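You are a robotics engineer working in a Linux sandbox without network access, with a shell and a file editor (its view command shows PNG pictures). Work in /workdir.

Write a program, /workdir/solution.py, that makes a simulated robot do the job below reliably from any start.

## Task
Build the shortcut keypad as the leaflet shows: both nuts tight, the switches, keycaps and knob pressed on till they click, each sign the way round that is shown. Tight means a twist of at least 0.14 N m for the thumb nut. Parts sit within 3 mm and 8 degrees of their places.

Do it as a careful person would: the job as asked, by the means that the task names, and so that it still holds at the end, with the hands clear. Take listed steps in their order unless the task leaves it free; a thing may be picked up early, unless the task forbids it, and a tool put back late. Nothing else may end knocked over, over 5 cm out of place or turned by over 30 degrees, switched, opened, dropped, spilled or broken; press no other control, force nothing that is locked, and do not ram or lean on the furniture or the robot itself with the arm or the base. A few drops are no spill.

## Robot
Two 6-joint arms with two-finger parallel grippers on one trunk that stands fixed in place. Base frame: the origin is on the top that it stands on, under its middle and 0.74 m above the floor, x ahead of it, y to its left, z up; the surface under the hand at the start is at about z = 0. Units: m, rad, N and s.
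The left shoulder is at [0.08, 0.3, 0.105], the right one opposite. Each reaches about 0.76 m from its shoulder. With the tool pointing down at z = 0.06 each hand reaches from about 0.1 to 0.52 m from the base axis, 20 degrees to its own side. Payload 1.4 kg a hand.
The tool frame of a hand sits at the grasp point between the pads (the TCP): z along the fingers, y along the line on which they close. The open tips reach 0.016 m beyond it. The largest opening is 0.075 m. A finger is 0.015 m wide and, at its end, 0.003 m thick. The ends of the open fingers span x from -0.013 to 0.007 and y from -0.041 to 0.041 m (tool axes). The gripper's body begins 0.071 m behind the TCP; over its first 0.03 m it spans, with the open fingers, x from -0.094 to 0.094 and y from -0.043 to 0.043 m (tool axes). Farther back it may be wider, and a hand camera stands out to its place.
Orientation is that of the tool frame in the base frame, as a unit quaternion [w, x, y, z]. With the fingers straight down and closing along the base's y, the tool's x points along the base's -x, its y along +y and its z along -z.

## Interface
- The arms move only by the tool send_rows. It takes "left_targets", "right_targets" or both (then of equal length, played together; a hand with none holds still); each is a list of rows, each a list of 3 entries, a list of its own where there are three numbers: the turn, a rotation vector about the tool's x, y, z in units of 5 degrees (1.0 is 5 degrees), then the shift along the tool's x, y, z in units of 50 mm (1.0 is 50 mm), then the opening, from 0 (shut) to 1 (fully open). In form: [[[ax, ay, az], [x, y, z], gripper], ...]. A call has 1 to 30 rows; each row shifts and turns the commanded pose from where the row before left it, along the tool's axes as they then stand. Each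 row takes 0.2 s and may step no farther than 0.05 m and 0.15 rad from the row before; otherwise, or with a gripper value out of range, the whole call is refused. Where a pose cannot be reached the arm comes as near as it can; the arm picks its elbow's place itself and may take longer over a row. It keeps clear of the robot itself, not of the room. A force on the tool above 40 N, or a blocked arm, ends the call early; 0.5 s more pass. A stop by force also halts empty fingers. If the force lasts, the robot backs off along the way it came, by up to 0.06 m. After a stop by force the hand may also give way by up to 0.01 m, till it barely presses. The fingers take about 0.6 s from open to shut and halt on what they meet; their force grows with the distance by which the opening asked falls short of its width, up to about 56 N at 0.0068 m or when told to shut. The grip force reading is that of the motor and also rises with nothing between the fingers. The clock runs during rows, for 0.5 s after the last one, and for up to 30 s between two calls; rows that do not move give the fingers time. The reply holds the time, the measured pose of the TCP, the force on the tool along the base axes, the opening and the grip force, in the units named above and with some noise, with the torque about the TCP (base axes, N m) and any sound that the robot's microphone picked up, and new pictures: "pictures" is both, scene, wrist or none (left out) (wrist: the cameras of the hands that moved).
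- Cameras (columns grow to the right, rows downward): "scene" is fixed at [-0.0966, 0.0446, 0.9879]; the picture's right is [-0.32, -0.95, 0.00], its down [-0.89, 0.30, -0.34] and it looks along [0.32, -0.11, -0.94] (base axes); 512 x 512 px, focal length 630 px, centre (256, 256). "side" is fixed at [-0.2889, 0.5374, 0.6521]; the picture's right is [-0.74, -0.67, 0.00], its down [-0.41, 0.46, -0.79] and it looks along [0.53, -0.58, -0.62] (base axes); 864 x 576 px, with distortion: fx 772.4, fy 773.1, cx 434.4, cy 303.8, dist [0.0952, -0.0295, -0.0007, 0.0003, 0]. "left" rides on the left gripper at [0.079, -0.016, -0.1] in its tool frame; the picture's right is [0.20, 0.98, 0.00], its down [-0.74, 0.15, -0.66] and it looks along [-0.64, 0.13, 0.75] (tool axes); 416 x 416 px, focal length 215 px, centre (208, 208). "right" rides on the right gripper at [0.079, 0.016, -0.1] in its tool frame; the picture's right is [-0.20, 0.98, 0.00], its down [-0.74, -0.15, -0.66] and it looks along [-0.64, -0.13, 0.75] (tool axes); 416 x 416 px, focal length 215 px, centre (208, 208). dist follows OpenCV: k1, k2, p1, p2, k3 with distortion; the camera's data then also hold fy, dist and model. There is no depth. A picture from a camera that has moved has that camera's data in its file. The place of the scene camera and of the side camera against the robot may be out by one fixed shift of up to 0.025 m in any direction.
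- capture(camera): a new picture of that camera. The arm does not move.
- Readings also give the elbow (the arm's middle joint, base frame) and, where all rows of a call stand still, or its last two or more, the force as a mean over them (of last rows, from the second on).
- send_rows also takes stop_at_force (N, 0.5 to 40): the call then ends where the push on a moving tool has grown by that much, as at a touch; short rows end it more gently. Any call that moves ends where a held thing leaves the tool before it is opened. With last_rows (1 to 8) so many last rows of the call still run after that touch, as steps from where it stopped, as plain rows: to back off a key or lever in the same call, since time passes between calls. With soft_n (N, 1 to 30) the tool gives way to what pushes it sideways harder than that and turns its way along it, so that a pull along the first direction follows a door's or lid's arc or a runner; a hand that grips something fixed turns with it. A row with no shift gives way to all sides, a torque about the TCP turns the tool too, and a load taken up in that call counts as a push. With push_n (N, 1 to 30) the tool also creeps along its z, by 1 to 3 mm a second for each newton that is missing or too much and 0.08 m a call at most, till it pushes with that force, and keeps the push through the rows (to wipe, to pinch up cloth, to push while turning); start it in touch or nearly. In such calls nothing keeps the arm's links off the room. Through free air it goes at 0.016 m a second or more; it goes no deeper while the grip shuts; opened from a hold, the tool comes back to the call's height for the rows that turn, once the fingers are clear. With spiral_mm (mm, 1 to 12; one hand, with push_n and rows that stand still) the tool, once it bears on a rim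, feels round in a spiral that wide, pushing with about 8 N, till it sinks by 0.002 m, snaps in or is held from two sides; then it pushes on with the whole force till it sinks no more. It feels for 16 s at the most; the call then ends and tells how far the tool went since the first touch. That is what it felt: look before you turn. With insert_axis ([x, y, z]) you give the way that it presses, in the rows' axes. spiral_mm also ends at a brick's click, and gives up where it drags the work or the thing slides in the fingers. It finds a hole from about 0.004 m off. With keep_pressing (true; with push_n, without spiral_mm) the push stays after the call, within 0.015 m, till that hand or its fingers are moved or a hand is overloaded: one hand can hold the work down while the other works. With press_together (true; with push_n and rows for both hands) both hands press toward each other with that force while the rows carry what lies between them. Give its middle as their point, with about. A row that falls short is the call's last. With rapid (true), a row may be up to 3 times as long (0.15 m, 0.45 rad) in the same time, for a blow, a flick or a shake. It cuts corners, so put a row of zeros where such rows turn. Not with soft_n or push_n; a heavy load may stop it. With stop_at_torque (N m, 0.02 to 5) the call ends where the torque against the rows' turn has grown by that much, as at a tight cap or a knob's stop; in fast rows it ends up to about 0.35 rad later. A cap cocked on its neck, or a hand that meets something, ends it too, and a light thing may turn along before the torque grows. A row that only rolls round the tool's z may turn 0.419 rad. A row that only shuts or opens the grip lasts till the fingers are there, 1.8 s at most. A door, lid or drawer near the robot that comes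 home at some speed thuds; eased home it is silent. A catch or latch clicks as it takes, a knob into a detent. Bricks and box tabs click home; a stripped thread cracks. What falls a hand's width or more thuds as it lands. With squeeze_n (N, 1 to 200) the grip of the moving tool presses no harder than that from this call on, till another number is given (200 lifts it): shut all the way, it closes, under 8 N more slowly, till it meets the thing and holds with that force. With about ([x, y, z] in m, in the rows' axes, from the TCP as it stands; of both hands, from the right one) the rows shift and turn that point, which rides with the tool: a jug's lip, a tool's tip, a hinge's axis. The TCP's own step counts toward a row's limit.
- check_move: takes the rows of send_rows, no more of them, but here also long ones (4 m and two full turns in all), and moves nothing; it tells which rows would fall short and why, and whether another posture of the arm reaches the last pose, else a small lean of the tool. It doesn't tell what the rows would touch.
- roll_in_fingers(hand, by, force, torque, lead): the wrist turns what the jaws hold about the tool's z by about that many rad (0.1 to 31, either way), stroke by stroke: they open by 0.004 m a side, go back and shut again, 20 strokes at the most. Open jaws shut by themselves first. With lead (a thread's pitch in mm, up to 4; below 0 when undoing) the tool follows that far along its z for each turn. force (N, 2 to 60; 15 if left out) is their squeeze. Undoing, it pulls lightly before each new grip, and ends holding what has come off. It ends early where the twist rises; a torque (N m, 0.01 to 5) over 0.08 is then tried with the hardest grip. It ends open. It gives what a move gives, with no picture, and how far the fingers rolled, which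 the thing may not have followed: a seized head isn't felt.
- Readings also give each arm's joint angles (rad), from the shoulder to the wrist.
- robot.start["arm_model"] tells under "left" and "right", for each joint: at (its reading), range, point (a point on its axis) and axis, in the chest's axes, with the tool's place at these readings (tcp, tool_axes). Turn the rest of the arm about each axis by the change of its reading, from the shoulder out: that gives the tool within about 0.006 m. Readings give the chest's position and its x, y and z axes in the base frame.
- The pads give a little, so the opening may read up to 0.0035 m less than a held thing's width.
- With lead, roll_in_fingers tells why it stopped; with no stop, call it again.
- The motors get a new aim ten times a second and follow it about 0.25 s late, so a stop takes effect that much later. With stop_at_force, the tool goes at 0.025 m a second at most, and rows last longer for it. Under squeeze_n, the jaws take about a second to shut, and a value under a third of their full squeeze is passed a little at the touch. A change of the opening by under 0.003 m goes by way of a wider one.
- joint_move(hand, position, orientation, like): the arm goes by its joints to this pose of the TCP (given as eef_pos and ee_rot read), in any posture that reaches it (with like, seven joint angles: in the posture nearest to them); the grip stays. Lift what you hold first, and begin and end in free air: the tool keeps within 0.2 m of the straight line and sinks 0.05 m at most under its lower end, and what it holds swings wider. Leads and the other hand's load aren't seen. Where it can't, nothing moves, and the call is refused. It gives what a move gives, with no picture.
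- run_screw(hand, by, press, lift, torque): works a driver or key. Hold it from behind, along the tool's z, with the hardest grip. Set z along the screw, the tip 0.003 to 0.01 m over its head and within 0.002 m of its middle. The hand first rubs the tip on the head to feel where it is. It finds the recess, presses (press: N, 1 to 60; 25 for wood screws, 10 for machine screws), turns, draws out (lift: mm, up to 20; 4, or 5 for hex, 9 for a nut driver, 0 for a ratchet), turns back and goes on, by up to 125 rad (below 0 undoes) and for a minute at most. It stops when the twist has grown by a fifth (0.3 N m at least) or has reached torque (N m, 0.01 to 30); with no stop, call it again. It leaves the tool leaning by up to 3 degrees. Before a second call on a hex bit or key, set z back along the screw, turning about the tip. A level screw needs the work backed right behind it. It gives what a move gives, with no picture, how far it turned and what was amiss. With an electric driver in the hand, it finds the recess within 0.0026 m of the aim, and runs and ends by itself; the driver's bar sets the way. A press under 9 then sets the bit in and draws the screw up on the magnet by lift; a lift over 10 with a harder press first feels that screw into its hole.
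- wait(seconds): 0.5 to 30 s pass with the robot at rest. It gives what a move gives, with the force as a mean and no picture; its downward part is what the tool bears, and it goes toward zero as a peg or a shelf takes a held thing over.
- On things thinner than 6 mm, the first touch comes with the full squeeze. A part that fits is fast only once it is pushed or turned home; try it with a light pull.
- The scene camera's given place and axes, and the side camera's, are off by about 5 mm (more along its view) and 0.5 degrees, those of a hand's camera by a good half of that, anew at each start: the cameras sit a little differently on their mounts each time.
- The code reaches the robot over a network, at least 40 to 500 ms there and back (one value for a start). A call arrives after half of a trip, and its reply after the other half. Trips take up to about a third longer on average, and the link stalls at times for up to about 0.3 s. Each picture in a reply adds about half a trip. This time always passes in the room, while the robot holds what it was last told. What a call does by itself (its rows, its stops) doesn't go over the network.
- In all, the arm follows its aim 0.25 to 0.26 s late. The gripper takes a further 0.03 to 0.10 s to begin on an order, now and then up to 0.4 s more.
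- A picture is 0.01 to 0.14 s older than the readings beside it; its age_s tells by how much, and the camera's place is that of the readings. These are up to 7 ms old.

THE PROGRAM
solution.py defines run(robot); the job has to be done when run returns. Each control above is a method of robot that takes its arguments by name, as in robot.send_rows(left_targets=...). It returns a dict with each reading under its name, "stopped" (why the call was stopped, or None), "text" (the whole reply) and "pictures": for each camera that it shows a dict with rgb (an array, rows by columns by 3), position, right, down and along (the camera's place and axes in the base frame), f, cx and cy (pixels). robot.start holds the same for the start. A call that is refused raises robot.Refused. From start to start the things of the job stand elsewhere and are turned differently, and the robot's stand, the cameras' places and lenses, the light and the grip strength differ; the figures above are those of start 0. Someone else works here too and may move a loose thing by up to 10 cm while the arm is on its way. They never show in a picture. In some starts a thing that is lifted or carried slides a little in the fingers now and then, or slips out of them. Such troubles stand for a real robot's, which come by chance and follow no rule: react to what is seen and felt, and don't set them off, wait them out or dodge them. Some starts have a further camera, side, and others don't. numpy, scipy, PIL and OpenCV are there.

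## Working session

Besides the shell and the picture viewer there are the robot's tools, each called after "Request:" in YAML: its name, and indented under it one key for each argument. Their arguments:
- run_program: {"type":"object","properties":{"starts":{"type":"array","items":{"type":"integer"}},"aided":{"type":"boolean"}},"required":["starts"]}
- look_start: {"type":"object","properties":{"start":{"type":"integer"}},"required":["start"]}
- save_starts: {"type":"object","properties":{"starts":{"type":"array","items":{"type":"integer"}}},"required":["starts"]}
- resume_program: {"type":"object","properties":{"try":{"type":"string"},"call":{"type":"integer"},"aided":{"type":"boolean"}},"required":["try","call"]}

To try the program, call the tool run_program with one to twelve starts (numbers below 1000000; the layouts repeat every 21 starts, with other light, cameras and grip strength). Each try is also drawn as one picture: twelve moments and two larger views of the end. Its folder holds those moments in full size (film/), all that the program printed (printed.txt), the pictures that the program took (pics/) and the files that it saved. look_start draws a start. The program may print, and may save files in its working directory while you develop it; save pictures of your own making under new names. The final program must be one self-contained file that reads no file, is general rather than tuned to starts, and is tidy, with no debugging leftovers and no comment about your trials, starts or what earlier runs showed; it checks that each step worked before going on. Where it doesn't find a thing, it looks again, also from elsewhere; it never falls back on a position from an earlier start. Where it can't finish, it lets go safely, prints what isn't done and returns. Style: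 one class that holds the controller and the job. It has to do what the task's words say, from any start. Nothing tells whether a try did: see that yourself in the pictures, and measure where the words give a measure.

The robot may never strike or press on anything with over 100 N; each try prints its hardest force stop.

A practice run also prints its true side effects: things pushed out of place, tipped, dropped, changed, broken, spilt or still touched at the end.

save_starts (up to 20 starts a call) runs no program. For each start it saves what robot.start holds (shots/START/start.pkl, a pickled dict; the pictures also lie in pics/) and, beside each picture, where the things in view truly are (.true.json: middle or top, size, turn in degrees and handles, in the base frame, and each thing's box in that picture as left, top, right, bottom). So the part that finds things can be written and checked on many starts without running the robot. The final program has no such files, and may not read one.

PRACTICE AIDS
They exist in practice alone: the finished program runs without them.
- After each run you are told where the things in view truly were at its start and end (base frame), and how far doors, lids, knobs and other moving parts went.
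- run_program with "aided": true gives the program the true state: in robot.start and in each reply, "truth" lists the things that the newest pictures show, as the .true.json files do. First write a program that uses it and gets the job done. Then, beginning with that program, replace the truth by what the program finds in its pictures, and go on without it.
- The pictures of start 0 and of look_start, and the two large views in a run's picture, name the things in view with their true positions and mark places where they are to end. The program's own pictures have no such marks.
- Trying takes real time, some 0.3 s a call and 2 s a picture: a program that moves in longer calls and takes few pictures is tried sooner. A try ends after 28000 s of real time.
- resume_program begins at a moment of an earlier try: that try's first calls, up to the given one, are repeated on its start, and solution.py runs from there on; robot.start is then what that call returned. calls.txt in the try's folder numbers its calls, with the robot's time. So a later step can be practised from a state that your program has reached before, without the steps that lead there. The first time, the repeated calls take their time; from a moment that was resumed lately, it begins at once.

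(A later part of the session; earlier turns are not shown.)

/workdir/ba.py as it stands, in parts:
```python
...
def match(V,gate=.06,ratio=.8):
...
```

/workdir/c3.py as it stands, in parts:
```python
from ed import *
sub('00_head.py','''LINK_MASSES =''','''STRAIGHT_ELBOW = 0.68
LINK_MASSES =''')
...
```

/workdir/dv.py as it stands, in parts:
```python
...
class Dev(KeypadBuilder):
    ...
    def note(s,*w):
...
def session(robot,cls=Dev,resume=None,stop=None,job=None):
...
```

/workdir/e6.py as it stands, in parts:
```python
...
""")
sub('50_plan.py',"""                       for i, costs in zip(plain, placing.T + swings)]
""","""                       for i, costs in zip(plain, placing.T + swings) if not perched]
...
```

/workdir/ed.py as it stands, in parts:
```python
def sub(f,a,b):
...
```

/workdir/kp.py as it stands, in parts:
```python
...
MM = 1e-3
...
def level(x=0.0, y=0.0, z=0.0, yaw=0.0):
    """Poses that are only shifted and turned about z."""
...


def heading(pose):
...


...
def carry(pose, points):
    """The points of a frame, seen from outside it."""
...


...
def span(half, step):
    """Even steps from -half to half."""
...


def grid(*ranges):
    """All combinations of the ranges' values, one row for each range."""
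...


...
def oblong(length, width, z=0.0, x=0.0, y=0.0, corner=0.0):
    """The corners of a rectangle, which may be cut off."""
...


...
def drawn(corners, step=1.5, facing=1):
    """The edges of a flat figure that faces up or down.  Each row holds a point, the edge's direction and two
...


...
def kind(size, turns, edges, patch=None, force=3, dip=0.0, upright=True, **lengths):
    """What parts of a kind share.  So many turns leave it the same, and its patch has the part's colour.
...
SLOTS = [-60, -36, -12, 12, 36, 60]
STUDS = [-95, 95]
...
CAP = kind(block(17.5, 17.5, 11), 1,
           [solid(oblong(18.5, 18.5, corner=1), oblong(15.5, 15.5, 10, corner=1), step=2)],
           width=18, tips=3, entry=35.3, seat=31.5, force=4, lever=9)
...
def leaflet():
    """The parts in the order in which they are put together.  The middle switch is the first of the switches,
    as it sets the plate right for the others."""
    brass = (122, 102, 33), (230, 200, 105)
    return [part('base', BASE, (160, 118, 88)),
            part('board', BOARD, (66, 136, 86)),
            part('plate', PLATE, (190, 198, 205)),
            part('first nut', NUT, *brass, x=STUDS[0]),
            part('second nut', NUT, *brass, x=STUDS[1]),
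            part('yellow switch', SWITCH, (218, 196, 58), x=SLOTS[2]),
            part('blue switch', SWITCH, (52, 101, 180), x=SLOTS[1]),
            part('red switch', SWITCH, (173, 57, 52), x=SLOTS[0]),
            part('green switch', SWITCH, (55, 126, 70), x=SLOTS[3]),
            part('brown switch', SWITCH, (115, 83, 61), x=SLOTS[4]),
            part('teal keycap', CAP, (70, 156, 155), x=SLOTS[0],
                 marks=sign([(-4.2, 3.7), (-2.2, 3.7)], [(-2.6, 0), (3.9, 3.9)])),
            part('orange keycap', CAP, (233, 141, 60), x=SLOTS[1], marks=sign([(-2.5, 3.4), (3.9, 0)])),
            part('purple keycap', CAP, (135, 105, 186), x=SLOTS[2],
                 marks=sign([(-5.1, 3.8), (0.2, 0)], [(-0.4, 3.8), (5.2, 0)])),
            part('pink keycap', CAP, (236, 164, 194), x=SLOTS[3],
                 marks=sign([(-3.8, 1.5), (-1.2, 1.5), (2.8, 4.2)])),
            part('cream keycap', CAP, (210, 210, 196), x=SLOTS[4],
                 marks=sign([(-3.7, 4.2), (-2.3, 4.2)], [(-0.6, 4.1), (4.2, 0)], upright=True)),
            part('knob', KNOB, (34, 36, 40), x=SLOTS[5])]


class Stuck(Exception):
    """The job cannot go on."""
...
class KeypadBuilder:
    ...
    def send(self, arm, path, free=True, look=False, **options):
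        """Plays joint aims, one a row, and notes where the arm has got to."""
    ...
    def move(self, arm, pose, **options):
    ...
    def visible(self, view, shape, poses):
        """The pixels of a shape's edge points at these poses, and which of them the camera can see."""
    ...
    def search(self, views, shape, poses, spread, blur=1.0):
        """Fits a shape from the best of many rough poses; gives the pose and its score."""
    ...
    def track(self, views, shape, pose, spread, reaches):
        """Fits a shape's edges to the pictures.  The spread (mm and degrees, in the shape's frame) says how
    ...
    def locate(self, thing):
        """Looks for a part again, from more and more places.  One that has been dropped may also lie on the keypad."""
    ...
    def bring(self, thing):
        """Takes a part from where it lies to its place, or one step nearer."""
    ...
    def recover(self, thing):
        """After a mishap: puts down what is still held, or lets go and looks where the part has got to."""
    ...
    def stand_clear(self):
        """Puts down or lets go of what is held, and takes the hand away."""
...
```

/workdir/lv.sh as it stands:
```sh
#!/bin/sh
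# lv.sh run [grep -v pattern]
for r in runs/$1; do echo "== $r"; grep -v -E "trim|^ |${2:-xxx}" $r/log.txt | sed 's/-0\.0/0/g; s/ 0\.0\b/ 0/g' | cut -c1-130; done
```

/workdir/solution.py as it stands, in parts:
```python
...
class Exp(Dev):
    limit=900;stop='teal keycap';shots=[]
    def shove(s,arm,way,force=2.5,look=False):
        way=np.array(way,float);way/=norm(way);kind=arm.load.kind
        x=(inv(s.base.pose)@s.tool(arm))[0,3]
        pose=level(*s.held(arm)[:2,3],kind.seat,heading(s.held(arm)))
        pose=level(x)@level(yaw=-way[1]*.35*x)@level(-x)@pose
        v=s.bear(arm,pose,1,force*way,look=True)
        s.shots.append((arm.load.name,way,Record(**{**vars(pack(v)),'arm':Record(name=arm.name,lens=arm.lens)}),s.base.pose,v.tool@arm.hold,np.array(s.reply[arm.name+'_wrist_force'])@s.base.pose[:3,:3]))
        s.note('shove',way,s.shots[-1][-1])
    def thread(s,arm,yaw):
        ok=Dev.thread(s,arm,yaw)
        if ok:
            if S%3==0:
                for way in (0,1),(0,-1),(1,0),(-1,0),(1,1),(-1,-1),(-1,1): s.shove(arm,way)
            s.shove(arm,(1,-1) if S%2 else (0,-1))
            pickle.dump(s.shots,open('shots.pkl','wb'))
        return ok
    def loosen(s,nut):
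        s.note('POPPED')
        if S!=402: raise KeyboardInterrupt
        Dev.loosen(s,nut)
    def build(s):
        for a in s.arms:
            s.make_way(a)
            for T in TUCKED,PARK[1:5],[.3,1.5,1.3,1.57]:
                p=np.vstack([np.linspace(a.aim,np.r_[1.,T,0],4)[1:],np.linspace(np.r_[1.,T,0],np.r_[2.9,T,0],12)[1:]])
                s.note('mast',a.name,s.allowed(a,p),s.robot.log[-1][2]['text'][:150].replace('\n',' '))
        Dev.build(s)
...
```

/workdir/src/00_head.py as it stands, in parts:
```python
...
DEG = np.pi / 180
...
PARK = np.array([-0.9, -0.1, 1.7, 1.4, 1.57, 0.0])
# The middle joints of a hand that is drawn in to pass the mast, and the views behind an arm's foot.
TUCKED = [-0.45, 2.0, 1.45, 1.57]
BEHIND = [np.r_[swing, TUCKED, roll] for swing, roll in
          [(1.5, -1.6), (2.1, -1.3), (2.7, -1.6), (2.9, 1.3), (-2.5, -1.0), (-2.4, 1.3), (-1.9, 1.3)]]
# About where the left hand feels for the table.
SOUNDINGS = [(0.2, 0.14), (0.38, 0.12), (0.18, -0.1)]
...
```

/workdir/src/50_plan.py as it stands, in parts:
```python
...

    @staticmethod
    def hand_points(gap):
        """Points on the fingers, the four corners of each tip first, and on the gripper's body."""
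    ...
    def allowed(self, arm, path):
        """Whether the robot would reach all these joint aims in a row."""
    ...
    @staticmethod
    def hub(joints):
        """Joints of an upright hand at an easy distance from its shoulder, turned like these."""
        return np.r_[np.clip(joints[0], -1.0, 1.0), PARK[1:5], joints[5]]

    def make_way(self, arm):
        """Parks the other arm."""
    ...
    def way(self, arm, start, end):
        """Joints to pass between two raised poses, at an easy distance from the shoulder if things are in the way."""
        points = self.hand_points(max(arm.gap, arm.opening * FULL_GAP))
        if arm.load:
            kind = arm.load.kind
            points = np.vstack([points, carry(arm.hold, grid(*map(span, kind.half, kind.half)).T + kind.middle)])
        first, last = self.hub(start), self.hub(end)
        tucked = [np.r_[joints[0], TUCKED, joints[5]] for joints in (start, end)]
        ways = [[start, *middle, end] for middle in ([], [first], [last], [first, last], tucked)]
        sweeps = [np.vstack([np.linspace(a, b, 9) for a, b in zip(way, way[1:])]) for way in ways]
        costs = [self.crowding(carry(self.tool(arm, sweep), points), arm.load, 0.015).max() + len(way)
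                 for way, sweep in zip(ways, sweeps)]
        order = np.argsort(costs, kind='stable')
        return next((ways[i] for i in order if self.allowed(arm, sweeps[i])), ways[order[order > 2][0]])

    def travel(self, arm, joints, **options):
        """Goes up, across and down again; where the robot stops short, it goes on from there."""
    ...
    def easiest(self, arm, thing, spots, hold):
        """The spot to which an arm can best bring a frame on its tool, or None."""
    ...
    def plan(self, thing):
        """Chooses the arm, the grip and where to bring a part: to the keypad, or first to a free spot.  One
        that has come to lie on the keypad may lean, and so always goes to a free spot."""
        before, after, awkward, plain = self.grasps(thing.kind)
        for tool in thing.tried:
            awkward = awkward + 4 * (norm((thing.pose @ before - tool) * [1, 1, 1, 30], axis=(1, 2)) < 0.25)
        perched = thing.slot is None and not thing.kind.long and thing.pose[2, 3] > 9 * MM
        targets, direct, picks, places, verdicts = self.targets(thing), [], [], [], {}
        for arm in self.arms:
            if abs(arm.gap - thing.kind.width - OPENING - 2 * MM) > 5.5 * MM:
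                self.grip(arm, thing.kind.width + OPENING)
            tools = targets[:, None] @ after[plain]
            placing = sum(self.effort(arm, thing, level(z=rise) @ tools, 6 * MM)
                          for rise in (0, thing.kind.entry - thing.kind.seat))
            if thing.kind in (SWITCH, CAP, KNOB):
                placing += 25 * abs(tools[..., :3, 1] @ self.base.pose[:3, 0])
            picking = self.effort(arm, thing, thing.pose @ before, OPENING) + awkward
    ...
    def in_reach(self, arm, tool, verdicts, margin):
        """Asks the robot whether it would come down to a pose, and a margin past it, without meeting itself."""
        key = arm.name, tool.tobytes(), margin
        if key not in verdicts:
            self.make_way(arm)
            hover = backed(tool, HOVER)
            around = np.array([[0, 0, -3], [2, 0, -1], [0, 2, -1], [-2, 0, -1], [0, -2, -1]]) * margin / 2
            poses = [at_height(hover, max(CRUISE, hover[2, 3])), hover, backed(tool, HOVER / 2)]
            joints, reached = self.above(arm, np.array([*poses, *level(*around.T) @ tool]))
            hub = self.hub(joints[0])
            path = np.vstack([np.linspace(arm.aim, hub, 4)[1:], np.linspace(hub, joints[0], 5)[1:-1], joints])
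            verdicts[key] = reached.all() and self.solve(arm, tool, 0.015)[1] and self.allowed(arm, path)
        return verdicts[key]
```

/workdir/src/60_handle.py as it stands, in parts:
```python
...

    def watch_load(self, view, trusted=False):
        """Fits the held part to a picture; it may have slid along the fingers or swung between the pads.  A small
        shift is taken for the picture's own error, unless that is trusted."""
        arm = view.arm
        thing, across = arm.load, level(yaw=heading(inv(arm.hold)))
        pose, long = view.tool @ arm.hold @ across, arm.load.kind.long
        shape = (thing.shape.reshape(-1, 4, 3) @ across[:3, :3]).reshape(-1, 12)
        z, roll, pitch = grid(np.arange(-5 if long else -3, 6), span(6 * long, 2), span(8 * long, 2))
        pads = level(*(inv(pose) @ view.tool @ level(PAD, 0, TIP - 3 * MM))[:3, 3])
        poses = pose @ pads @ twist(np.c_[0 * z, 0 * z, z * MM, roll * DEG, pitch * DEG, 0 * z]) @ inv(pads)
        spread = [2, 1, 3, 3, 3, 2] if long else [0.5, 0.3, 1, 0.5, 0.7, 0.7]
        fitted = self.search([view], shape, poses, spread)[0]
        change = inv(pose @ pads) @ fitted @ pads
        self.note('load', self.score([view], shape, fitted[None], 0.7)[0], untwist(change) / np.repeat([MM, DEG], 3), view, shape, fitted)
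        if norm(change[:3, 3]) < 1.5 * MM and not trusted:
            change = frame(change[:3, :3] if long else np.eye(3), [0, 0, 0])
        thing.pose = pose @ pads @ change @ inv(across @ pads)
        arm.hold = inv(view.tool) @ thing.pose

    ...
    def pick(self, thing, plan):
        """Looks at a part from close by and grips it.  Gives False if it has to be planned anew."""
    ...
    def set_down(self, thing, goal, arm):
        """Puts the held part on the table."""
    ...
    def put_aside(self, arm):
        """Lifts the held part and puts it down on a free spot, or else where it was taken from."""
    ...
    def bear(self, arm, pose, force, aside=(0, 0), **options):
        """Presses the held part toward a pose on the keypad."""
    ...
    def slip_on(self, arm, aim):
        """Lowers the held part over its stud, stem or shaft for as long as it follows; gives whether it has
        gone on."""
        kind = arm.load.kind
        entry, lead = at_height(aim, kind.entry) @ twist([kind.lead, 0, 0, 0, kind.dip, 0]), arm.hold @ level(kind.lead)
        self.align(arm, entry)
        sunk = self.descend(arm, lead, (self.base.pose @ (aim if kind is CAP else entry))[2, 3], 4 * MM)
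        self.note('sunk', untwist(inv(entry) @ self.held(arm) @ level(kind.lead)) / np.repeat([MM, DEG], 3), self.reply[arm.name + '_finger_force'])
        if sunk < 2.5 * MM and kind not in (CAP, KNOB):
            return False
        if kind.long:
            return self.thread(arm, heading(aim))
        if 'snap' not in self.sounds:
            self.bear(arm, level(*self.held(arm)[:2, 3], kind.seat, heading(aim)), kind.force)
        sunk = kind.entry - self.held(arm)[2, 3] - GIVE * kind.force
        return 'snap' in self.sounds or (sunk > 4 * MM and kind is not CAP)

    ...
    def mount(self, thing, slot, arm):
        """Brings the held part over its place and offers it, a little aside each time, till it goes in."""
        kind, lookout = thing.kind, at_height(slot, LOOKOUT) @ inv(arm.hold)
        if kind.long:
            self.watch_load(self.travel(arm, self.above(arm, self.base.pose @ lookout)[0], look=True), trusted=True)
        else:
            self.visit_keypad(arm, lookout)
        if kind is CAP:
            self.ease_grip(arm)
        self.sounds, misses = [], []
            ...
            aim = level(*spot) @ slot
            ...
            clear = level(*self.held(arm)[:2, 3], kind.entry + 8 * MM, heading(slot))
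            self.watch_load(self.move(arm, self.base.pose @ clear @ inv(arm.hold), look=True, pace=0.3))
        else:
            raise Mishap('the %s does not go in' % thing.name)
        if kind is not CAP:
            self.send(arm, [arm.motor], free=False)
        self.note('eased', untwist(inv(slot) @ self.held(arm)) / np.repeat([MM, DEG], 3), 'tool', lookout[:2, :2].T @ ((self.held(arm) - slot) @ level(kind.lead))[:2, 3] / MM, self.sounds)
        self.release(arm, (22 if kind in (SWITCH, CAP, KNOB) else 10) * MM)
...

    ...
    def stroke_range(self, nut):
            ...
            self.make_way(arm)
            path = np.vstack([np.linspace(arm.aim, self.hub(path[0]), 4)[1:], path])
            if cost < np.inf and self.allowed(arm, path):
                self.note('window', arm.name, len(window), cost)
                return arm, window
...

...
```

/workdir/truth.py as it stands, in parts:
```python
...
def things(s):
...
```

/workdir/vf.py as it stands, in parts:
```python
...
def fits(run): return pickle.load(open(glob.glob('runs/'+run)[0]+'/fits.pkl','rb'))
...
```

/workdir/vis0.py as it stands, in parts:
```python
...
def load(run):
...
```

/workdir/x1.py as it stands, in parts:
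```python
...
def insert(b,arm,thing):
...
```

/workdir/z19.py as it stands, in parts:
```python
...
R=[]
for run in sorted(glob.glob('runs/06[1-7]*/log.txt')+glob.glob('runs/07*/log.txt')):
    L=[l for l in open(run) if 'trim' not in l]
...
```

```bash
cd /workdir && ./lv.sh 073_start303 'stroke|twist' | sed -n '/checkpoint green/,$p' | cut -c1-150 | head -90; ./lv.sh 073_start402 'stroke|twist' | sed -n '/checkpoint yellow/,$p' | cut -c1-150 | head -20;  ./lv.sh 073_start210 'stroke|twist' | sed -n '/checkpoint red/,$p' | cut -c1-150 | head -20
```

```text
484 774s checkpoint green switch
486 774s plan green switch True right True 7.0 0.00 2 10.0 [232.8 -123.5]
488 776s keypad 0.45 [0.7 -0.5 0 -0.7 0 0.1] #55
492 781s descend -0.14 6.5 5.4
495 788s confirm green switch 0.43 [0.1 1.4 0] 0 #56 | z0-16 t0
499 792s felt 0.14 0.00 6.7 [1.3 -2.9]
501 795s before 0.42 [0.8 0.2 -0.7 0.3 0 1.8] #57
502 796s gap 14.6 [-1.3 -2.0 3.4] | z3-18 t0
505 802s load 0.36 [-0.4 0.3 1.8 -0.1 0 0] #58 | z59-75 t1
505 802s keypad 0.48 [-0.1 0.4 0 0.4 0 0] #59
506 804s keypad 0.46 [-0.4 -0.3 0 0.8 0.5 -0.2] #60
507 805s aligned [-0.9 -2.0 5.4 -0.8 0.1 0.6] | z31-50 t9
509 808s bear 1.5 [-1.1 -0.5 -1.1 0.2 0.1 0.4] 1.7
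510 810s bear 1 [-2.0 -0.1 0.7 -0.2 0.4 0.1] 1.6
511 812s bear 11 [0.9 -0.5 1.5 -0.3 0.1 0.1] 15.9
513 814s load 0.32 [0.1 -1.0 -4.5 0.2 0.1 -0.5] #61 | z33-48 t1
514 815s keypad 0.44 [0.2 0.3 0.4 0.2 -0.6 0] #62
516 817s aligned [-1.4 -1.0 5.7 -2.0 0.5 -0.4] | z36-55 t9
518 820s bear 1.5 [9.3 -10.1 -2.2 -2.5 -2.4 -0.4] 0.20
519 822s bear 1 [2.2 -2.7 -2.1 -0.6 -0.7 0.3] 0.80
520 824s bear 11 [2.5 -0.8 -3.2 -0.6 -1.0 0] 11.6
521 825s eased [4.4 -1.8 -2.1 -0.4 -0.9 0.1] tool [-1.8 4.4] [] | z25-41 t0
523 826s left [] | z20-40 t23
523 826s make_fast 1 0
526 828s keypad 0.41 [0.1 -0.2 -0.3 -0.6 0.5 0] #63
528 831s descend -0.76 4.0 4.2
532 835s pressed green switch 3 []
535 837s keypad 0.44 [-0.1 0.4 0 0.9 -0.7 0] #64
537 840s descend -0.50 4.0 5.1
541 844s pressed green switch 3 []
541 844s MISHAP the green switch does not sit in its place [] | z20-40 t22 [246.0 -126.0]
553 859s located green switch 0.29 [233.2 -126.6 25.1] 0 | z20-40 t22
556 862s plan green switch True right False 9.0 0.00 2 10.0 [320.0 20.0]
565 883s forms [16.7 13.3 14.5 13.8 12.9 14.4 15.7]
565 883s confirm green switch 0.40 [0.1 0.1 -0.3] 0 #65 | z20-40 t22
569 889s felt -0.24 0.00 5.7 [-1.4 0.3]
573 892s before 0.37 [0.8 -0.8 -0.9 0.1 -0.4 -1.4] #66
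574 894s gap 3.1 [0.2 -0.7 6.2] | z25-41 t0
574 894s MISHAP the fingers missed the green switch [] | z25-41 t0 [243.0 -124.0]
586 910s located green switch 0.25 [232.3 -122.3 25.0] 0 | z20-40 t21
589 913s plan green switch True right False 13.1 4.0 2 10.0 [320.0 20.0]
598 934s forms [17.5 13.3 13.8 13.7 13.1 15.9 16.2]
598 934s confirm green switch 0.41 [0 -0.5 0] 0 #67 | z20-40 t21
602 940s felt -0.28 0.00 6.9 [-0.9 0.4]
605 942s before 0.33 [-1.1 -0.3 -0.3 0.2 -0.2 0.9] #68
606 944s gap 2.6 [1.2 -0.1 3.3] | z21-37 t1
606 944s MISHAP the fingers missed the green switch [] | z21-37 t1 [245.0 -126.0]
618 959s located green switch 0.27 [232.8 -123.9 24.9] 0 | z21-36 t0
621 962s plan green switch True right False 13.3 0.00 2 10.0 [320.0 20.0]
629 980s forms [19.9 15.7 15.1 15.3 15.5 17.1 16.3]
629 980s confirm green switch 0.51 [0.2 0 -0.4] 0 #69 | z21-36 t0
633 986s felt -7.4 0.00 11.8 [1.0 -0.4]
641 993s before 0.41 [-2.5 0.4 0.5 0.2 0.3 -1.1] #70
642 995s gap 0.00 [2.1 0.4 -0.8] | z21-36 t0
642 995s MISHAP the fingers missed the green switch [] | z21-36 t0 [245.0 -126.0]
868 1318s located green switch 0.33 [232.7 -123.4 24.9] 0 | z21-36 t0
871 1322s plan green switch True right False 9.1 0.00 2 10.0 [320.0 20.0]
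880 1344s forms [18.6 14.7 13.7 15.0 15.1 15.4 16.3]
880 1344s confirm green switch 0.43 [0.1 0.1 -0.6] 0 #71 | z21-36 t0
884 1350s felt -1.1 0.00 8.2 [-0.8 0.7]
887 1352s before 0.38 [-2.5 -0.8 -0.6 0 0 -2.7] #72
888 1354s gap 2.8 [1.9 1.3 2.5] | z21-37 t3
888 1354s MISHAP the fingers missed the green switch [] | z21-37 t3 [246.0 -126.0]
900 1369s located green switch 0.30 [232.9 -123.6 24.9] 0 | z21-36 t0
365 698s checkpoint yellow switch
376 702s plan yellow switch True left False 11.0 1.0 9 10.0 [360.0 160.0]
379 716s confirm yellow switch 0.06 [0.3 7.6 0] 0 #33 | z0-16 t0
389 732s located yellow switch 0.44 [25.5 260.2 -0.2] 0 | z0-16 t0
852 850s checkpoint red switch
885 857s plan red switch True left False 12.4 2.5 31 10.0 [300.0 100.0]
888 868s confirm red switch 0.44 [0.6 -1.1 -0.3] 0 #50 | z0-16 t0
892 871s felt -0.85 0.00 7.0 [0.8 0.7]
894 873s before 0.47 [0.1 0.2 0.4 -0.1 0.1 -0.1] #51
895 875s gap 19.5 [0.1 -0.5 0.4] | z0-16 t0
```

```bash
cd /workdir && grep -n "self.note('gap'\|self.note('load'\|self.note('before'" src/*.py | cut -c1-260; python vf.py '073_start303:57,58,61,65,66,69' 3 3 70; cat vf.py
```

```text
src/60_handle.py:89:        self.note('load', self.score([view], shape, fitted[None], 0.7)[0], untwist(change) / np.repeat([MM, DEG], 3), view, shape, fitted)
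src/60_handle.py:137:        self.note('gap', arm.gap / MM, (inv(self.tool(arm)) @ thing.pose - plan.hold)[:3, 3] / MM)
src/60_handle.py:179:            self.note('before', score, miss / np.repeat([MM, DEG], 3), view, thing.shape, thing.pose)
# vf.py run idxs cols zoom [half] : overlays of logged fits
from dv import *
from mont import mont
b=object.__new__(KeypadBuilder)
def ov(f,z=2,half=None,dots=True):
    name,call,v,sh,P=f[:5];px,seen=b.visible(v,sh,P);im=v.image
    if half: c=px.mean(0).round();o=c-half;im=cv2.getRectSubPix(im,(2*half+1,2*half+1),tuple(map(float,c)))
    else: o=np.zeros(2);im=im[:300]
    im=cv2.resize(im,None,fx=z,fy=z,interpolation=cv2.INTER_LANCZOS4);im=(255*(im/255.)**.8).astype(np.uint8)
    if dots:
      for u in px[seen]: cv2.circle(im,tuple(((u-o+.5)*z).astype(int).tolist()),1,(255,0,255),-1)
    cv2.putText(im,'%s %d'%(name,call),(3,14),0,.5,(255,255,0),1);return im[...,::-1]
def fits(run): return pickle.load(open(glob.glob('runs/'+run)[0]+'/fits.pkl','rb'))
if __name__=='__main__':
    ims=[]
    for item in sys.argv[1].split('+'):
        run,idx=item.split(':');F=fits(run);ims+=[ov(F[i],float(sys.argv[3]),int(sys.argv[4]) if len(sys.argv)>4 else None) for i in map(int,idx.split(','))]
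    mont(ims,int(sys.argv[2]),'view/a.png')
```

View /workdir/view/a.png

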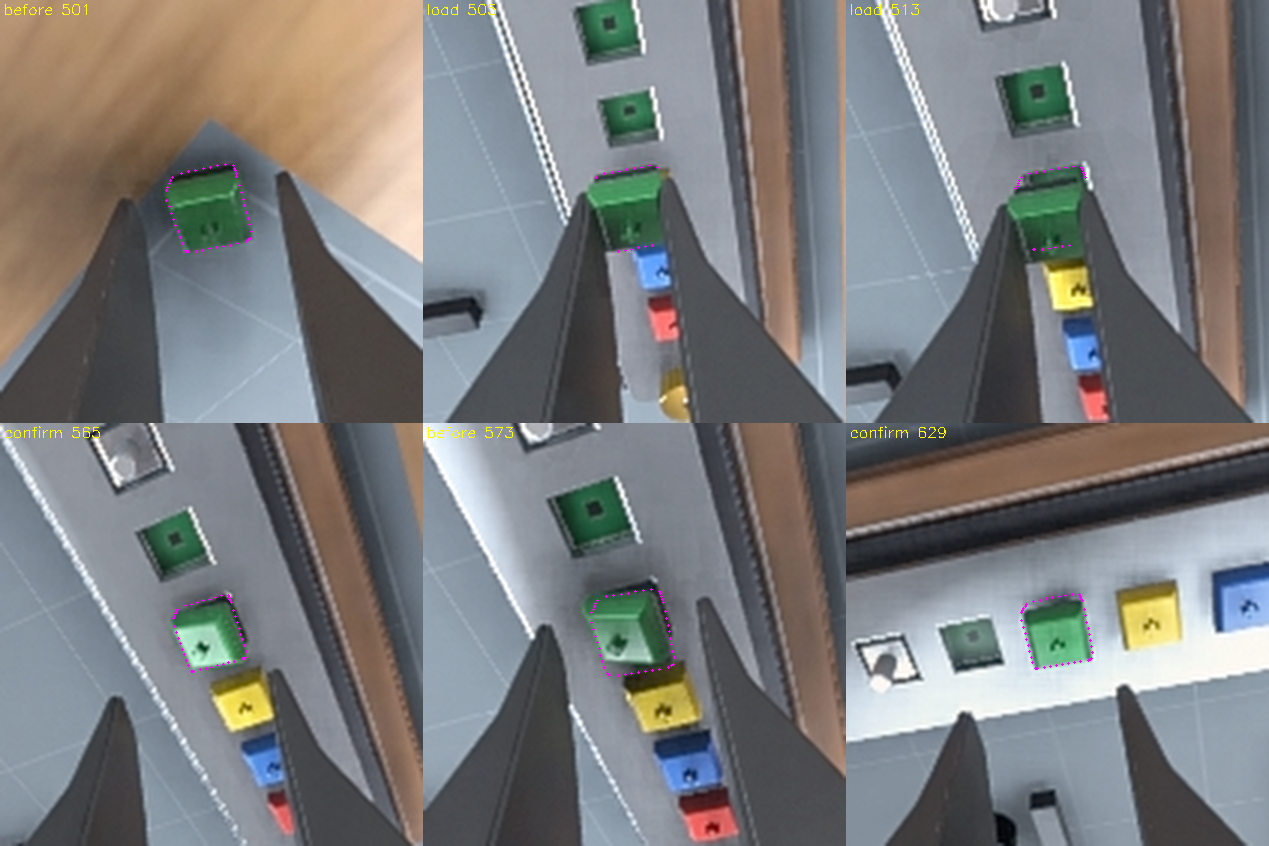

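```bash
cd /workdir && cat > k2.py <<'E'
from dv import *
b=object.__new__(KeypadBuilder);T={t.name:t for t in leaflet()}
np.set_printoptions(precision=2)
for r in sorted(glob.glob('runs/'+sys.argv[1])):
    try: S=pickle.load(open(r+'/shots.pkl','rb'))
    except: continue
    for name,way,v,base,held,F in S:
        v.image=v.image.astype(np.float32);t=T[name]
        slot=level(0,0,t.kind.seat,np.pi*round(heading(inv(base)@held)/np.pi))
        bs=T['base'].shape;bs=bs[(bs[:,2]<.0135)|(bs[:,2]>.027)]
        sh=t.shape.reshape(-1,4,3)@slot[:3,:3].T;sh[:,0]+=slot[:3,3];sh=sh.reshape(-1,12)
        al=np.vstack([bs,sh]);x,y=grid(span(6,1),span(6,1))*MM
        P,sc=b.search([v],al,base@level(x,y),[3,3,3,2,2,2])
        P=b.track([v],al,P,[2,2,2,2,2,2],(1.5,1.5,1.5))
        A=b.track([v],bs,P,[1,1,.01,.01,.01,.5],(1.5,1.5,1.5));B=b.track([v],sh,P,[1,1,.01,.01,.01,.5],(1.5,1.5,1.5))
        e=carry(inv(A)@B,np.outer(STUDS,[MM,0,0]))/MM
        print(r[-3:],name,way,'x %.2f y1 %.2f y2 %.2f'%(e[:,0].mean(),e[0,1],e[1,1]),'sc %.2f'%sc,F,'tool x %.0f'%((inv(base)@v.tool)[0,3]/MM))
E
python k2.py '073*'
```

```text
210 board [0. 1.] x -0.26 y1 0.13 y2 0.60 sc 0.45 [ 0.72 -1.68  0.93] tool x 60
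210 board [ 0. -1.] x -0.32 y1 -0.17 y2 -0.31 sc 0.46 [0.04 2.82 1.57] tool x 60
210 board [1. 0.] x 0.19 y1 -0.15 y2 -0.34 sc 0.46 [-2.55  1.2   3.26] tool x 62
210 board [-1.  0.] x -0.41 y1 0.01 y2 -0.22 sc 0.45 [0.66 0.64 2.9 ] tool x 58
210 board [0.71 0.71] x 0.07 y1 0.16 y2 0.74 sc 0.46 [ 0.72 -1.58  0.62] tool x 60
210 board [-0.71 -0.71] x -0.41 y1 -0.12 y2 0.00 sc 0.46 [2.66 1.86 1.41] tool x 59
210 board [-0.71  0.71] x -0.45 y1 -0.09 y2 0.18 sc 0.46 [ 0.8  -0.77  1.62] tool x 58
210 board [ 0. -1.] x -0.33 y1 0.16 y2 -0.22 sc 0.45 [2.28 1.04 0.11] tool x 60
210 plate [0. 1.] x -0.31 y1 -0.51 y2 0.14 sc 0.50 [-0.58 -0.91 -0.41] tool x 21
210 plate [ 0. -1.] x -0.07 y1 -0.59 y2 -0.29 sc 0.50 [0.58 1.11 0.91] tool x 22
210 plate [1. 0.] x -0.09 y1 -0.29 y2 0.09 sc 0.50 [-3.11  0.63  0.2 ] tool x 24
210 plate [-1.  0.] x -0.54 y1 -0.29 y2 0.12 sc 0.50 [ 1.29  0.53 -0.69] tool x 20
210 plate [0.71 0.71] x 0.12 y1 -0.09 y2 0.17 sc 0.54 [ 0.05 -2.18 -1.82] tool x 23
210 plate [-0.71 -0.71] x 0.30 y1 -0.40 y2 0.16 sc 0.50 [1.38 0.73 0.21] tool x 20
210 plate [-0.71  0.71] x -0.23 y1 -0.51 y2 0.17 sc 0.51 [ 3.74 -1.6  -2.11] tool x 20
210 plate [ 0. -1.] x -0.15 y1 -0.90 y2 0.25 sc 0.48 [ 1.17  1.63 -0.59] tool x 22
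220 board [ 0. -1.] x 0.45 y1 0.11 y2 -0.27 sc 0.40 [1.59 3.91 2.1 ] tool x 58
220 plate [ 0. -1.] x -0.05 y1 0.15 y2 -0.17 sc 0.46 [-1.11  0.29  0.99] tool x -21
223 board [ 0.71 -0.71] x -0.07 y1 -0.36 y2 -0.21 sc 0.45 [-0.62  1.3   1.39] tool x 60
223 plate [ 0.71 -0.71] x -0.10 y1 -0.29 y2 -0.45 sc 0.53 [-3.96  3.22 -0.11] tool x -18
224 board [ 0. -1.] x 0.09 y1 -0.14 y2 0.14 sc 0.45 [-0.89  1.65  1.79] tool x 60
224 plate [ 0. -1.] x -0.03 y1 -0.36 y2 0.06 sc 0.51 [-0.37  3.8   1.74] tool x -23
226 board [ 0. -1.] x 0.03 y1 -0.03 y2 0.04 sc 0.48 [-0.32  1.61  1.49] tool x 60
226 plate [ 0. -1.] x 0.02 y1 -0.49 y2 -0.10 sc 0.53 [-1.74  2.47  1.4 ] tool x 26
228 board [0. 1.] x 0.26 y1 0.30 y2 0.64 sc 0.43 [-0.57 -2.05  1.32] tool x 60
228 board [ 0. -1.] x 0.04 y1 -0.04 y2 -0.27 sc 0.46 [1.65 2.2  1.79] tool x 60
228 board [1. 0.] x 0.20 y1 0.10 y2 -0.13 sc 0.44 [-3.58  1.99  1.75] tool x 62
228 board [-1.  0.] x -0.39 y1 0.15 y2 -0.23 sc 0.44 [0.08 0.01 1.9 ] tool x 58
228 board [0.71 0.71] x -0.16 y1 0.26 y2 0.66 sc 0.44 [-0.5  -2.56  0.82] tool x 60
228 board [-0.71 -0.71] x -0.40 y1 0.07 y2 0.15 sc 0.44 [1.9  0.17 1.71] tool x 58
228 board [-0.71  0.71] x -0.41 y1 0.22 y2 0.27 sc 0.44 [ 1.75 -0.51  2.22] tool x 58
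228 board [ 0. -1.] x -0.40 y1 -0.13 y2 -0.16 sc 0.46 [0.84 2.06 2.19] tool x 59
228 plate [0. 1.] x -0.20 y1 -0.27 y2 -0.01 sc 0.50 [-0.2  -1.39  0.39] tool x 25
228 plate [ 0. -1.] x 0.21 y1 -0.23 y2 -0.28 sc 0.47 [ 1.17  1.02 -0.4 ] tool x 25
228 plate [1. 0.] x -0.31 y1 -0.80 y2 -0.17 sc 0.48 [-1.67  0.51  1.5 ] tool x 26
228 plate [-1.  0.] x 0.12 y1 -0.88 y2 -0.09 sc 0.47 [1.84 0.57 0.1 ] tool x 23
228 plate [0.71 0.71] x -0.03 y1 -0.37 y2 -0.05 sc 0.51 [-0.44 -2.07 -0.21] tool x 25
228 plate [-0.71 -0.71] x 0.03 y1 -0.97 y2 0.13 sc 0.48 [0.8  1.45 0.01] tool x 23
228 plate [-0.71  0.71] x -0.39 y1 -0.43 y2 -0.03 sc 0.51 [ 2.22 -2.66 -0.01] tool x 23
228 plate [ 0. -1.] x 0.21 y1 -0.49 y2 -0.06 sc 0.48 [1.48 2.6  1.11] tool x 23
230 board [ 0. -1.] x 0.04 y1 0.19 y2 -0.47 sc 0.47 [0.22 1.52 0.29] tool x 61
230 plate [ 0. -1.] x 0.04 y1 0.44 y2 -0.37 sc 0.50 [-1.07  1.14 -0.48] tool x 22
301 board [ 0.71 -0.71] x -0.19 y1 0.07 y2 -0.11 sc 0.36 [-0.45  2.32  1.18] tool x 60
301 plate [ 0.71 -0.71] x -0.18 y1 -0.05 y2 -0.34 sc 0.44 [-3.02  4.28  1.75] tool x -19
302 board [ 0. -1.] x -0.36 y1 -0.26 y2 -0.02 sc 0.43 [1.4  2.77 0.94] tool x 60
302 plate [ 0. -1.] x 0.17 y1 -0.11 y2 -0.04 sc 0.55 [0.61 4.3  2.78] tool x 22
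303 board [0. 1.] x -0.28 y1 -0.28 y2 -0.25 sc 0.45 [-0.37 -1.71  0.8 ] tool x 61
303 board [ 0. -1.] x -0.12 y1 0.02 y2 0.29 sc 0.43 [-0.73  2.89  1.4 ] tool x 60
303 board [1. 0.] x 0.18 y1 -0.07 y2 0.47 sc 0.43 [-1.23  1.98  0.01] tool x 62
303 board [-1.  0.] x -0.50 y1 0.30 y2 -0.47 sc 0.43 [ 3.6   0.05 -0.63] tool x 58
303 board [0.71 0.71] x -0.44 y1 0.03 y2 -0.46 sc 0.45 [ 0.33 -1.8   0.2 ] tool x 60
303 board [-0.71 -0.71] x -0.28 y1 0.25 y2 -0.20 sc 0.42 [0.89 1.11 1.49] tool x 58
303 board [-0.71  0.71] x -0.59 y1 0.19 y2 -0.20 sc 0.45 [ 2.2  -0.37 -0.42] tool x 59
303 board [ 0.71 -0.71] x -0.11 y1 -0.04 y2 0.09 sc 0.43 [-0.72  1.59  0.7 ] tool x 61
303 plate [0. 1.] x -0.19 y1 0.18 y2 0.01 sc 0.51 [ 1.42 -3.39 -0.31] tool x 21
303 plate [ 0. -1.] x -0.16 y1 -0.03 y2 0.04 sc 0.50 [-0.91  1.99  0.91] tool x 21
303 plate [1. 0.] x -0.01 y1 -0.03 y2 0.06 sc 0.50 [-5.2   1.47  1.52] tool x 22
303 plate [-1.  0.] x -0.38 y1 0.15 y2 -0.04 sc 0.49 [0.9 0.6 0.4] tool x 19
303 plate [0.71 0.71] x 0.09 y1 -0.05 y2 0.12 sc 0.52 [ 0.81 -2.39 -1.11] tool x 21
303 plate [-0.71 -0.71] x -0.11 y1 0.05 y2 -0.02 sc 0.47 [-0.6  2.   1.4] tool x 19
303 plate [-0.71  0.71] x -0.04 y1 -0.08 y2 0.06 sc 0.51 [ 4.   -1.18 -1.02] tool x 20
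303 plate [ 0.71 -0.71] x -0.26 y1 0.04 y2 -0.00 sc 0.49 [-1.31  1.69  0.51] tool x 21
305 board [ 0.71 -0.71] x -1.14 y1 0.03 y2 -0.22 sc 0.43 [-1.17 -0.5   1.4 ] tool x 63
305 plate [ 0.71 -0.71] x 0.05 y1 0.03 y2 -0.57 sc 0.47 [-3.69  1.31  0.25] tool x -19
402 board [0. 1.] x -0.19 y1 0.41 y2 0.71 sc 0.43 [-2.23 -2.08  0.36] tool x 58
402 board [ 0. -1.] x -0.42 y1 -0.41 y2 -0.28 sc 0.42 [-0.83  3.55  1.68] tool x 57
402 board [1. 0.] x -0.10 y1 -0.41 y2 -0.27 sc 0.43 [-0.82  0.45  2.68] tool x 59
402 board [-1.  0.] x -0.62 y1 -0.06 y2 -0.26 sc 0.42 [ 0.26 -0.62  0.51] tool x 55
402 board [0.71 0.71] x -0.27 y1 0.46 y2 0.57 sc 0.43 [-0.35 -1.58  3.1 ] tool x 58
402 board [-0.71 -0.71] x -0.62 y1 -0.40 y2 -0.35 sc 0.42 [0.85 1.25 1.21] tool x 56
402 board [-0.71  0.71] x -0.66 y1 -0.37 y2 -0.21 sc 0.42 [3.14 0.02 3.76] tool x 56
402 board [ 0. -1.] x -0.59 y1 -0.39 y2 -0.22 sc 0.42 [2.74 5.05 3.24] tool x 57
402 plate [0. 1.] x -0.19 y1 0.94 y2 -0.11 sc 0.51 [-0.69 -2.49  1.57] tool x 20
402 plate [ 0. -1.] x 0.25 y1 1.11 y2 -0.07 sc 0.49 [-0.83  1.42  1.43] tool x 20
402 plate [1. 0.] x -0.14 y1 0.00 y2 0.19 sc 0.47 [-3.97  0.77  0.14] tool x 22
402 plate [-1.  0.] x 0.17 y1 1.19 y2 -0.13 sc 0.50 [ 1.66 -0.45 -2.02] tool x 18
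402 plate [0.71 0.71] x 0.12 y1 0.92 y2 -0.09 sc 0.49 [-1.43 -2.83 -0.73] tool x 21
402 plate [-0.71 -0.71] x -0.50 y1 0.01 y2 0.13 sc 0.47 [-0.34  1.1   1.42] tool x 18
402 plate [-0.71  0.71] x 0.24 y1 1.15 y2 -0.06 sc 0.51 [ 2.31 -1.89 -1.04] tool x 19
402 plate [ 0. -1.] x -0.56 y1 -1.09 y2 -0.08 sc 0.49 [1.17 1.54 0.61] tool x 20
```

```bash
cd /workdir && cat > k3.py <<'E'
# plate against board offset (board minus plate, keypad frame) from the logged keypad views
from dv import *
import re
b=object.__new__(KeypadBuilder)
np.set_printoptions(precision=2)
for r in sorted(sum((glob.glob('runs/'+p) for p in sys.argv[1:]),[])):
    try: F=pickle.load(open(r+'/fits.pkl','rb'));L=open(r+'/log.txt').read().split('\n')
    except: continue
    cps={' '.join(l.split()[3:]):int(l.split()[0]) for l in L[::-1] if ' checkpoint ' in l}
    if 'yellow switch' not in cps: continue
    base=pickle.load(open(r+'/cp_yellow_switch.pkl','rb'))['base'].pose
    end=[int(l.split()[0]) for l in L if ' aligned ' in l and int(l.split()[0])>cps['yellow switch']]
    if not end: continue
    pop=any('pop' in l and cps['yellow switch']<int(l.split()[0])<=cps.get('blue switch',9999) for l in L if re.match(r'\d+ ',l))
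    R={}
    for name,call,v,sh,P,*_ in F:
        if name!='keypad' or not cps['first nut']<call<=end[0]: continue
        stage=0 if call<cps['first nut']+40 else 1 if cps['second nut']<call<cps['yellow switch'] else 2 if call>cps['yellow switch'] else 0
        v.image=v.image.astype(np.float32);P=P.astype(float)
        piv=(inv(base)@P)[0,3];best=None
        # the pivot from the shape: the plate's outline ends at +-107
        holes=np.vstack([drawn(oblong(14.2,14.2,0,x),1.5) for x in SLOTS])
        Q,sc=b.search([v],holes,P@level(-piv+span(11,.5)*MM),[1,1,2,.5,.5,.5])
        eye=(inv(Q)@v.camera)[:3,3]/MM
        for x in SLOTS[:5]:
            if norm(eye[:2]-[x,0])/eye[2]>.45: continue
            h=drawn(oblong(14.2,14.2,0,x),1);m=drawn(oblong(2.8,2.8,-5,x),.6)
            if b.visible(v,h,Q)[1].mean()<.95: continue
            H=b.track([v],h,Q,[1,1,.01,.01,.01,.01],(1.5,1.5));M,s2=b.search([v],m,H@level(*grid(span(1,.25),span(1,.25))*MM),[1,1,.01,.01,.01,.01],.7)
            if s2>.3: R.setdefault(stage,[]).append((inv(H)@M)[:2,3]/MM)
    print(r[5:],'POP' if pop else '   ',*['%-14s n%-2d'%(np.median(R[k],0),len(R[k])) if k in R else ' '*18 for k in range(3)])
E
python k3.py '067*' '070*' '073*'
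```

```text
067_start145                        [ 0.17 -0.16]  n3  [ 0.02 -0.18]  n6 
067_start210 POP                                       [0.01 0.35]    n6 
067_start220 POP [0.03 0.59]    n11 [0.04 0.56]    n6  [-0.07  0.53]  n6 
067_start224 POP [0.74 0.47]    n12                    [0.73 0.4 ]    n6 
067_start225     [-0.23 -0.2 ]  n9  [ 0.01 -0.19]  n6  [ 0.05 -0.2 ]  n5 
067_start226 POP [-0.49  0.04]  n9                     [-0.34  0.09]  n6 
067_start227     [-0.01 -0.28]  n7                     [ 0.11 -0.19]  n6 
067_start228 POP [0.93 0.03]    n9                     [0.81 0.17]    n6 
067_start230 POP                    [1.13 0.17]    n1  [0.95 0.28]    n5 
070_start211 POP                                       [-0.54  0.52]  n6 
070_start223 POP [-0.74  0.27]  n3                     [-0.71  0.17]  n5 
070_start301 POP [-0.21  0.44]  n8                     [-0.21  0.38]  n6 
070_start302 POP                    [ 0.88 -0.04]  n6  [ 0.69 -0.05]  n5 
070_start303 POP [-0.75  0.26]  n9  [-0.63  0.07]  n4  [-0.63  0.33]  n5 
070_start304     [ 0.15 -0.21]  n9  [ 0.16 -0.19]  n6  [ 0.17 -0.16]  n6 
070_start305 POP [-0.77 -0.36]  n7  [-0.5  -0.36]  n6  [-0.48 -0.33]  n5 
073_start210     [ 0.08 -0.21]  n9  [ 0.16 -0.22]  n6  [ 0.05 -0.26]  n6 
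073_start220 POP [-0.47  0.25]  n4                     [-0.61  0.22]  n6 
073_start223     [-0.04  0.11]  n3                     [-0.06  0.25]  n5 
073_start224 POP [0.88 0.07]    n7                     [0.87 0.16]    n6 
073_start226     [-0.29 -0.01]  n9                     [-0.13  0.03]  n6 
073_start228     [ 0.03 -0.31]  n9  [ 0.13 -0.22]  n6  [-0.01 -0.4 ]  n6 
073_start230     [ 0.03 -0.19]  n7  [ 0.23 -0.2 ]  n2  [ 0.   -0.23]  n5 
073_start301 POP [-0.33  0.27]  n9                     [-0.33  0.32]  n6 
073_start302                        [ 0.19 -0.17]  n8  [-0.  -0.2]    n5 
073_start303     [ 0.11 -0.1 ]  n9  [ 0.17 -0.33]  n3  [ 0.1  -0.24]  n5 
073_start305     [-0.08 -0.23]  n8  [ 0.12 -0.08]  n5  [-0.04 -0.18]  n6 
```

```bash
cd /workdir && sed -n '/def watch_load/,/def deeper/p' src/60_handle.py | head -20 && python - <<'E'
from ed import *
sub('00_head.py',"""# The middle joints of a hand that is drawn in to pass the mast, and the views behind an arm's foot.
TUCKED = [-0.45, 2.0, 1.45, 1.57]
BEHIND = [np.r_[swing, TUCKED, roll] for swing, roll in
          [(1.5, -1.6), (2.1, -1.3), (2.7, -1.6), (2.9, 1.3), (-2.5, -1.0), (-2.4, 1.3), (-1.9, 1.3)]]
""","""# The swing at which a hand nears the mast, the joints that draw it in to pass, and views behind an arm's foot.
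BY_MAST = 1.55
TUCKED = [-0.45, 2.0, 1.45, 1.57]
BEHIND = [np.r_[swing, TUCKED, roll] for swing, roll in
          [(-1.9, 1.3), (-2.4, 1.3), (-2.5, -1.0), (2.9, 1.3), (2.7, -1.6), (2.1, -1.3), (1.6, -1.6)]]
""")
sub('50_plan.py','''    def hub(joints):
        """Joints of an upright hand at an easy distance from its shoulder, turned like these."""
        return np.r_[np.clip(joints[0], -1.0, 1.0), PARK[1:5], joints[5]]
''','''    def hub(joints, tucked=False):
        """Joints of an upright hand, turned like these: at an easy distance from its shoulder, or drawn in."""
        if tucked or joints[0] > BY_MAST:
            return np.r_[joints[0], TUCKED, joints[5]]
        return np.r_[np.clip(joints[0], -1.0, 1.0), PARK[1:5], joints[5]]

    def approach(self, arm, path):
        """A path of joint aims with a way to its start put before it."""
        tucked = bool(max(arm.aim[0], path[0][0]) > BY_MAST)
        stops = [arm.aim, *[self.hub(arm.aim, True)] * tucked, self.hub(path[0], tucked), path[0]]
        return np.vstack([*(np.linspace(a, b, 5 + 2 * tucked)[1:] for a, b in zip(stops, stops[1:])), path[1:]])
''')
sub('50_plan.py',"""        tucked = [np.r_[joints[0], TUCKED, joints[5]] for joints in (start, end)]
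""","""        tucked = [self.hub(start, True), self.hub(end, True)]
""")
sub('50_plan.py',"""            hub = self.hub(joints[0])
            path = np.vstack([np.linspace(arm.aim, hub, 4)[1:], np.linspace(hub, joints[0], 5)[1:-1], joints])
""","""            path = self.approach(arm, joints)
""")
sub('60_handle.py',"""            path = np.vstack([np.linspace(arm.aim, self.hub(path[0]), 4)[1:], path])
            if cost < np.inf and self.allowed(arm, path):
""","""            if cost < np.inf and self.allowed(arm, self.approach(arm, path)):
""")
sub('50_plan.py',"""that has come to lie on the keypad may lean, and so always goes to a free spot.""","""that has come to lie on the keypad may lean or sit in a hole; it is gripped low and goes to a free spot.""")
sub('50_plan.py',"""thing.pose[2, 3] > 9 * MM
""","""thing.pose[2, 3] > 9 * MM
        awkward[plain] += 8 * (perched and thing.kind.upright)
""")
sub('60_handle.py','''    def watch_load(self, view, trusted=False):
        """Fits the held part to a picture; it may have slid along the fingers or swung between the pads.  A small
        shift is taken for the picture's own error, unless that is trusted."""
''','''    def watch_load(self, view, trusted=False, pressed=False):
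        """Fits the held part to a picture; it may have slid along the fingers, upward if it was pressed, or swung
        between the pads.  A small shift is taken for the picture's own error, unless that is trusted."""
''')
sub('60_handle.py',"np.arange(-5 if long else -3, 6)","np.arange(-5 if long else 0 if pressed else -3, 6)")
sub('60_handle.py',"""            self.watch_load(self.move(arm, self.base.pose @ clear @ inv(arm.hold), look=True, pace=0.3))
""","""            self.watch_load(self.move(arm, self.base.pose @ clear @ inv(arm.hold), look=True, pace=0.3), pressed=True)
""")
sub('60_handle.py',"""        if kind is not CAP:
            self.send(arm, [arm.motor], free=False)
""","""        if kind.long:
            self.register(arm)
        if kind is not CAP:
            self.send(arm, [arm.motor], free=False)
""")
sub('60_handle.py','''    @staticmethod
    def likeliest(''','''    def register(self, arm):
        """Lifts a long part a little and sets it down pushed against one side of its studs.  With board and plate
        against the same side, the holes lie right over the sockets."""
        pose = self.held(arm)
        off_middle = (pose @ inv(arm.hold))[0, 3]
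        for rise, force in (3.5 * MM, 0), (0, 3):
            self.bear(arm, level(z=rise) @ pose @ level(yaw=0.25 * off_middle), force, (2.2, -2.0))

    @staticmethod
    def likeliest(''')
E
./mk.sh; python fin.py
cat > exp074.py <<'E'
import sys,os;sys.path.insert(0,'/workdir')
from dv import *
S=int(os.getcwd().split('start')[-1]) if 'start' in os.getcwd() else 0
class Got(Exception): pass
class Rear(Dev):
    """puts a part behind an arm's foot, forgets that, and has it found and fetched"""
    limit=1200
    def feel_keypad(s,*a): pass
    def mount(s,thing,slot,arm): s.note('GOT',thing.name);s.put_aside(arm);raise Got
    def build(s):
        s.note('checkpoint','board')
        for i,p in [(5,(-.085,.26)),(11,(-.06,-.17)),(3,(-.05,.47)),(15,(-.09,-.24)),(7,(-.05,.14))]:
            thing=s.things[i];s.note('checkpoint',thing.name);arm=s.arms[p[1]<0];arms=s.arms
            try:
                for _ in range(4):
                    s.make_way(arm);s.arms=[arm]
                    try: plan=s.plan(thing)
                    except Stuck:
                        x,thing.x=thing.x,0;bp,s.base.pose=s.base.pose,level(.3,.25*arm.side,0,1.57)
                        try: plan=s.plan(thing)
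                        finally: thing.x,s.base.pose=x,bp
                    finally: s.arms=arms
                    if s.pick(thing,plan): break
                else: raise Stuck('no pick')
                spots=level(*p,0,np.arange(24)*15*DEG);spot=s.easiest(arm,thing,spots,arm.hold)
                if spot is None: s.note('NOSPOT');s.put_aside(arm);continue
                s.set_down(thing,spot,arm);s.travel(arm,PARK);s.note('HIDDEN',np.array(p)/MM)
                thing.pose=level(.09)@thing.pose;s.locate(thing);upset=False
                for _ in range(8):
                    try: s.recover(thing) if upset else s.bring(thing);upset=False
                    except Mishap as m: s.note('MISHAP',str(m)[:100]);upset=True
            except Got: pass
            except (Stuck,Mishap) as e:
                s.note('LOST',thing.name,e)
                try: s.stand_clear()
                except (Stuck,Mishap): pass
def run(robot): session(robot,Rear) if S in(401,405,408) else session(robot,Dev,stop='teal keycap')
E
cp exp074.py solution.py
```

```text
    def watch_load(self, view, trusted=False):
        """Fits the held part to a picture; it may have slid along the fingers or swung between the pads.  A small
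        shift is taken for the picture's own error, unless that is trusted."""
        arm = view.arm
        thing, across = arm.load, level(yaw=heading(inv(arm.hold)))
        pose, long = view.tool @ arm.hold @ across, arm.load.kind.long
        shape = (thing.shape.reshape(-1, 4, 3) @ across[:3, :3]).reshape(-1, 12)
        z, roll, pitch = grid(np.arange(-5 if long else -3, 6), span(6 * long, 2), span(8 * long, 2))
        pads = level(*(inv(pose) @ view.tool @ level(PAD, 0, TIP - 3 * MM))[:3, 3])
        poses = pose @ pads @ twist(np.c_[0 * z, 0 * z, z * MM, roll * DEG, pitch * DEG, 0 * z]) @ inv(pads)
        spread = [2, 1, 3, 3, 3, 2] if long else [0.5, 0.3, 1, 0.5, 0.7, 0.7]
        fitted = self.search([view], shape, poses, spread)[0]
        change = inv(pose @ pads) @ fitted @ pads
        self.note('load', self.score([view], shape, fitted[None], 0.7)[0], untwist(change) / np.repeat([MM, DEG], 3), view, shape, fitted)
        if norm(change[:3, 3]) < 1.5 * MM and not trusted:
            change = frame(change[:3, :3] if long else np.eye(3), [0, 0, 0])
        thing.pose = pose @ pads @ change @ inv(across @ pads)
        arm.hold = inv(view.tool) @ thing.pose

    @staticmethod
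1958 lines; long: []
unused defs ['run', '__init__', '__init__']
unused consts []
```

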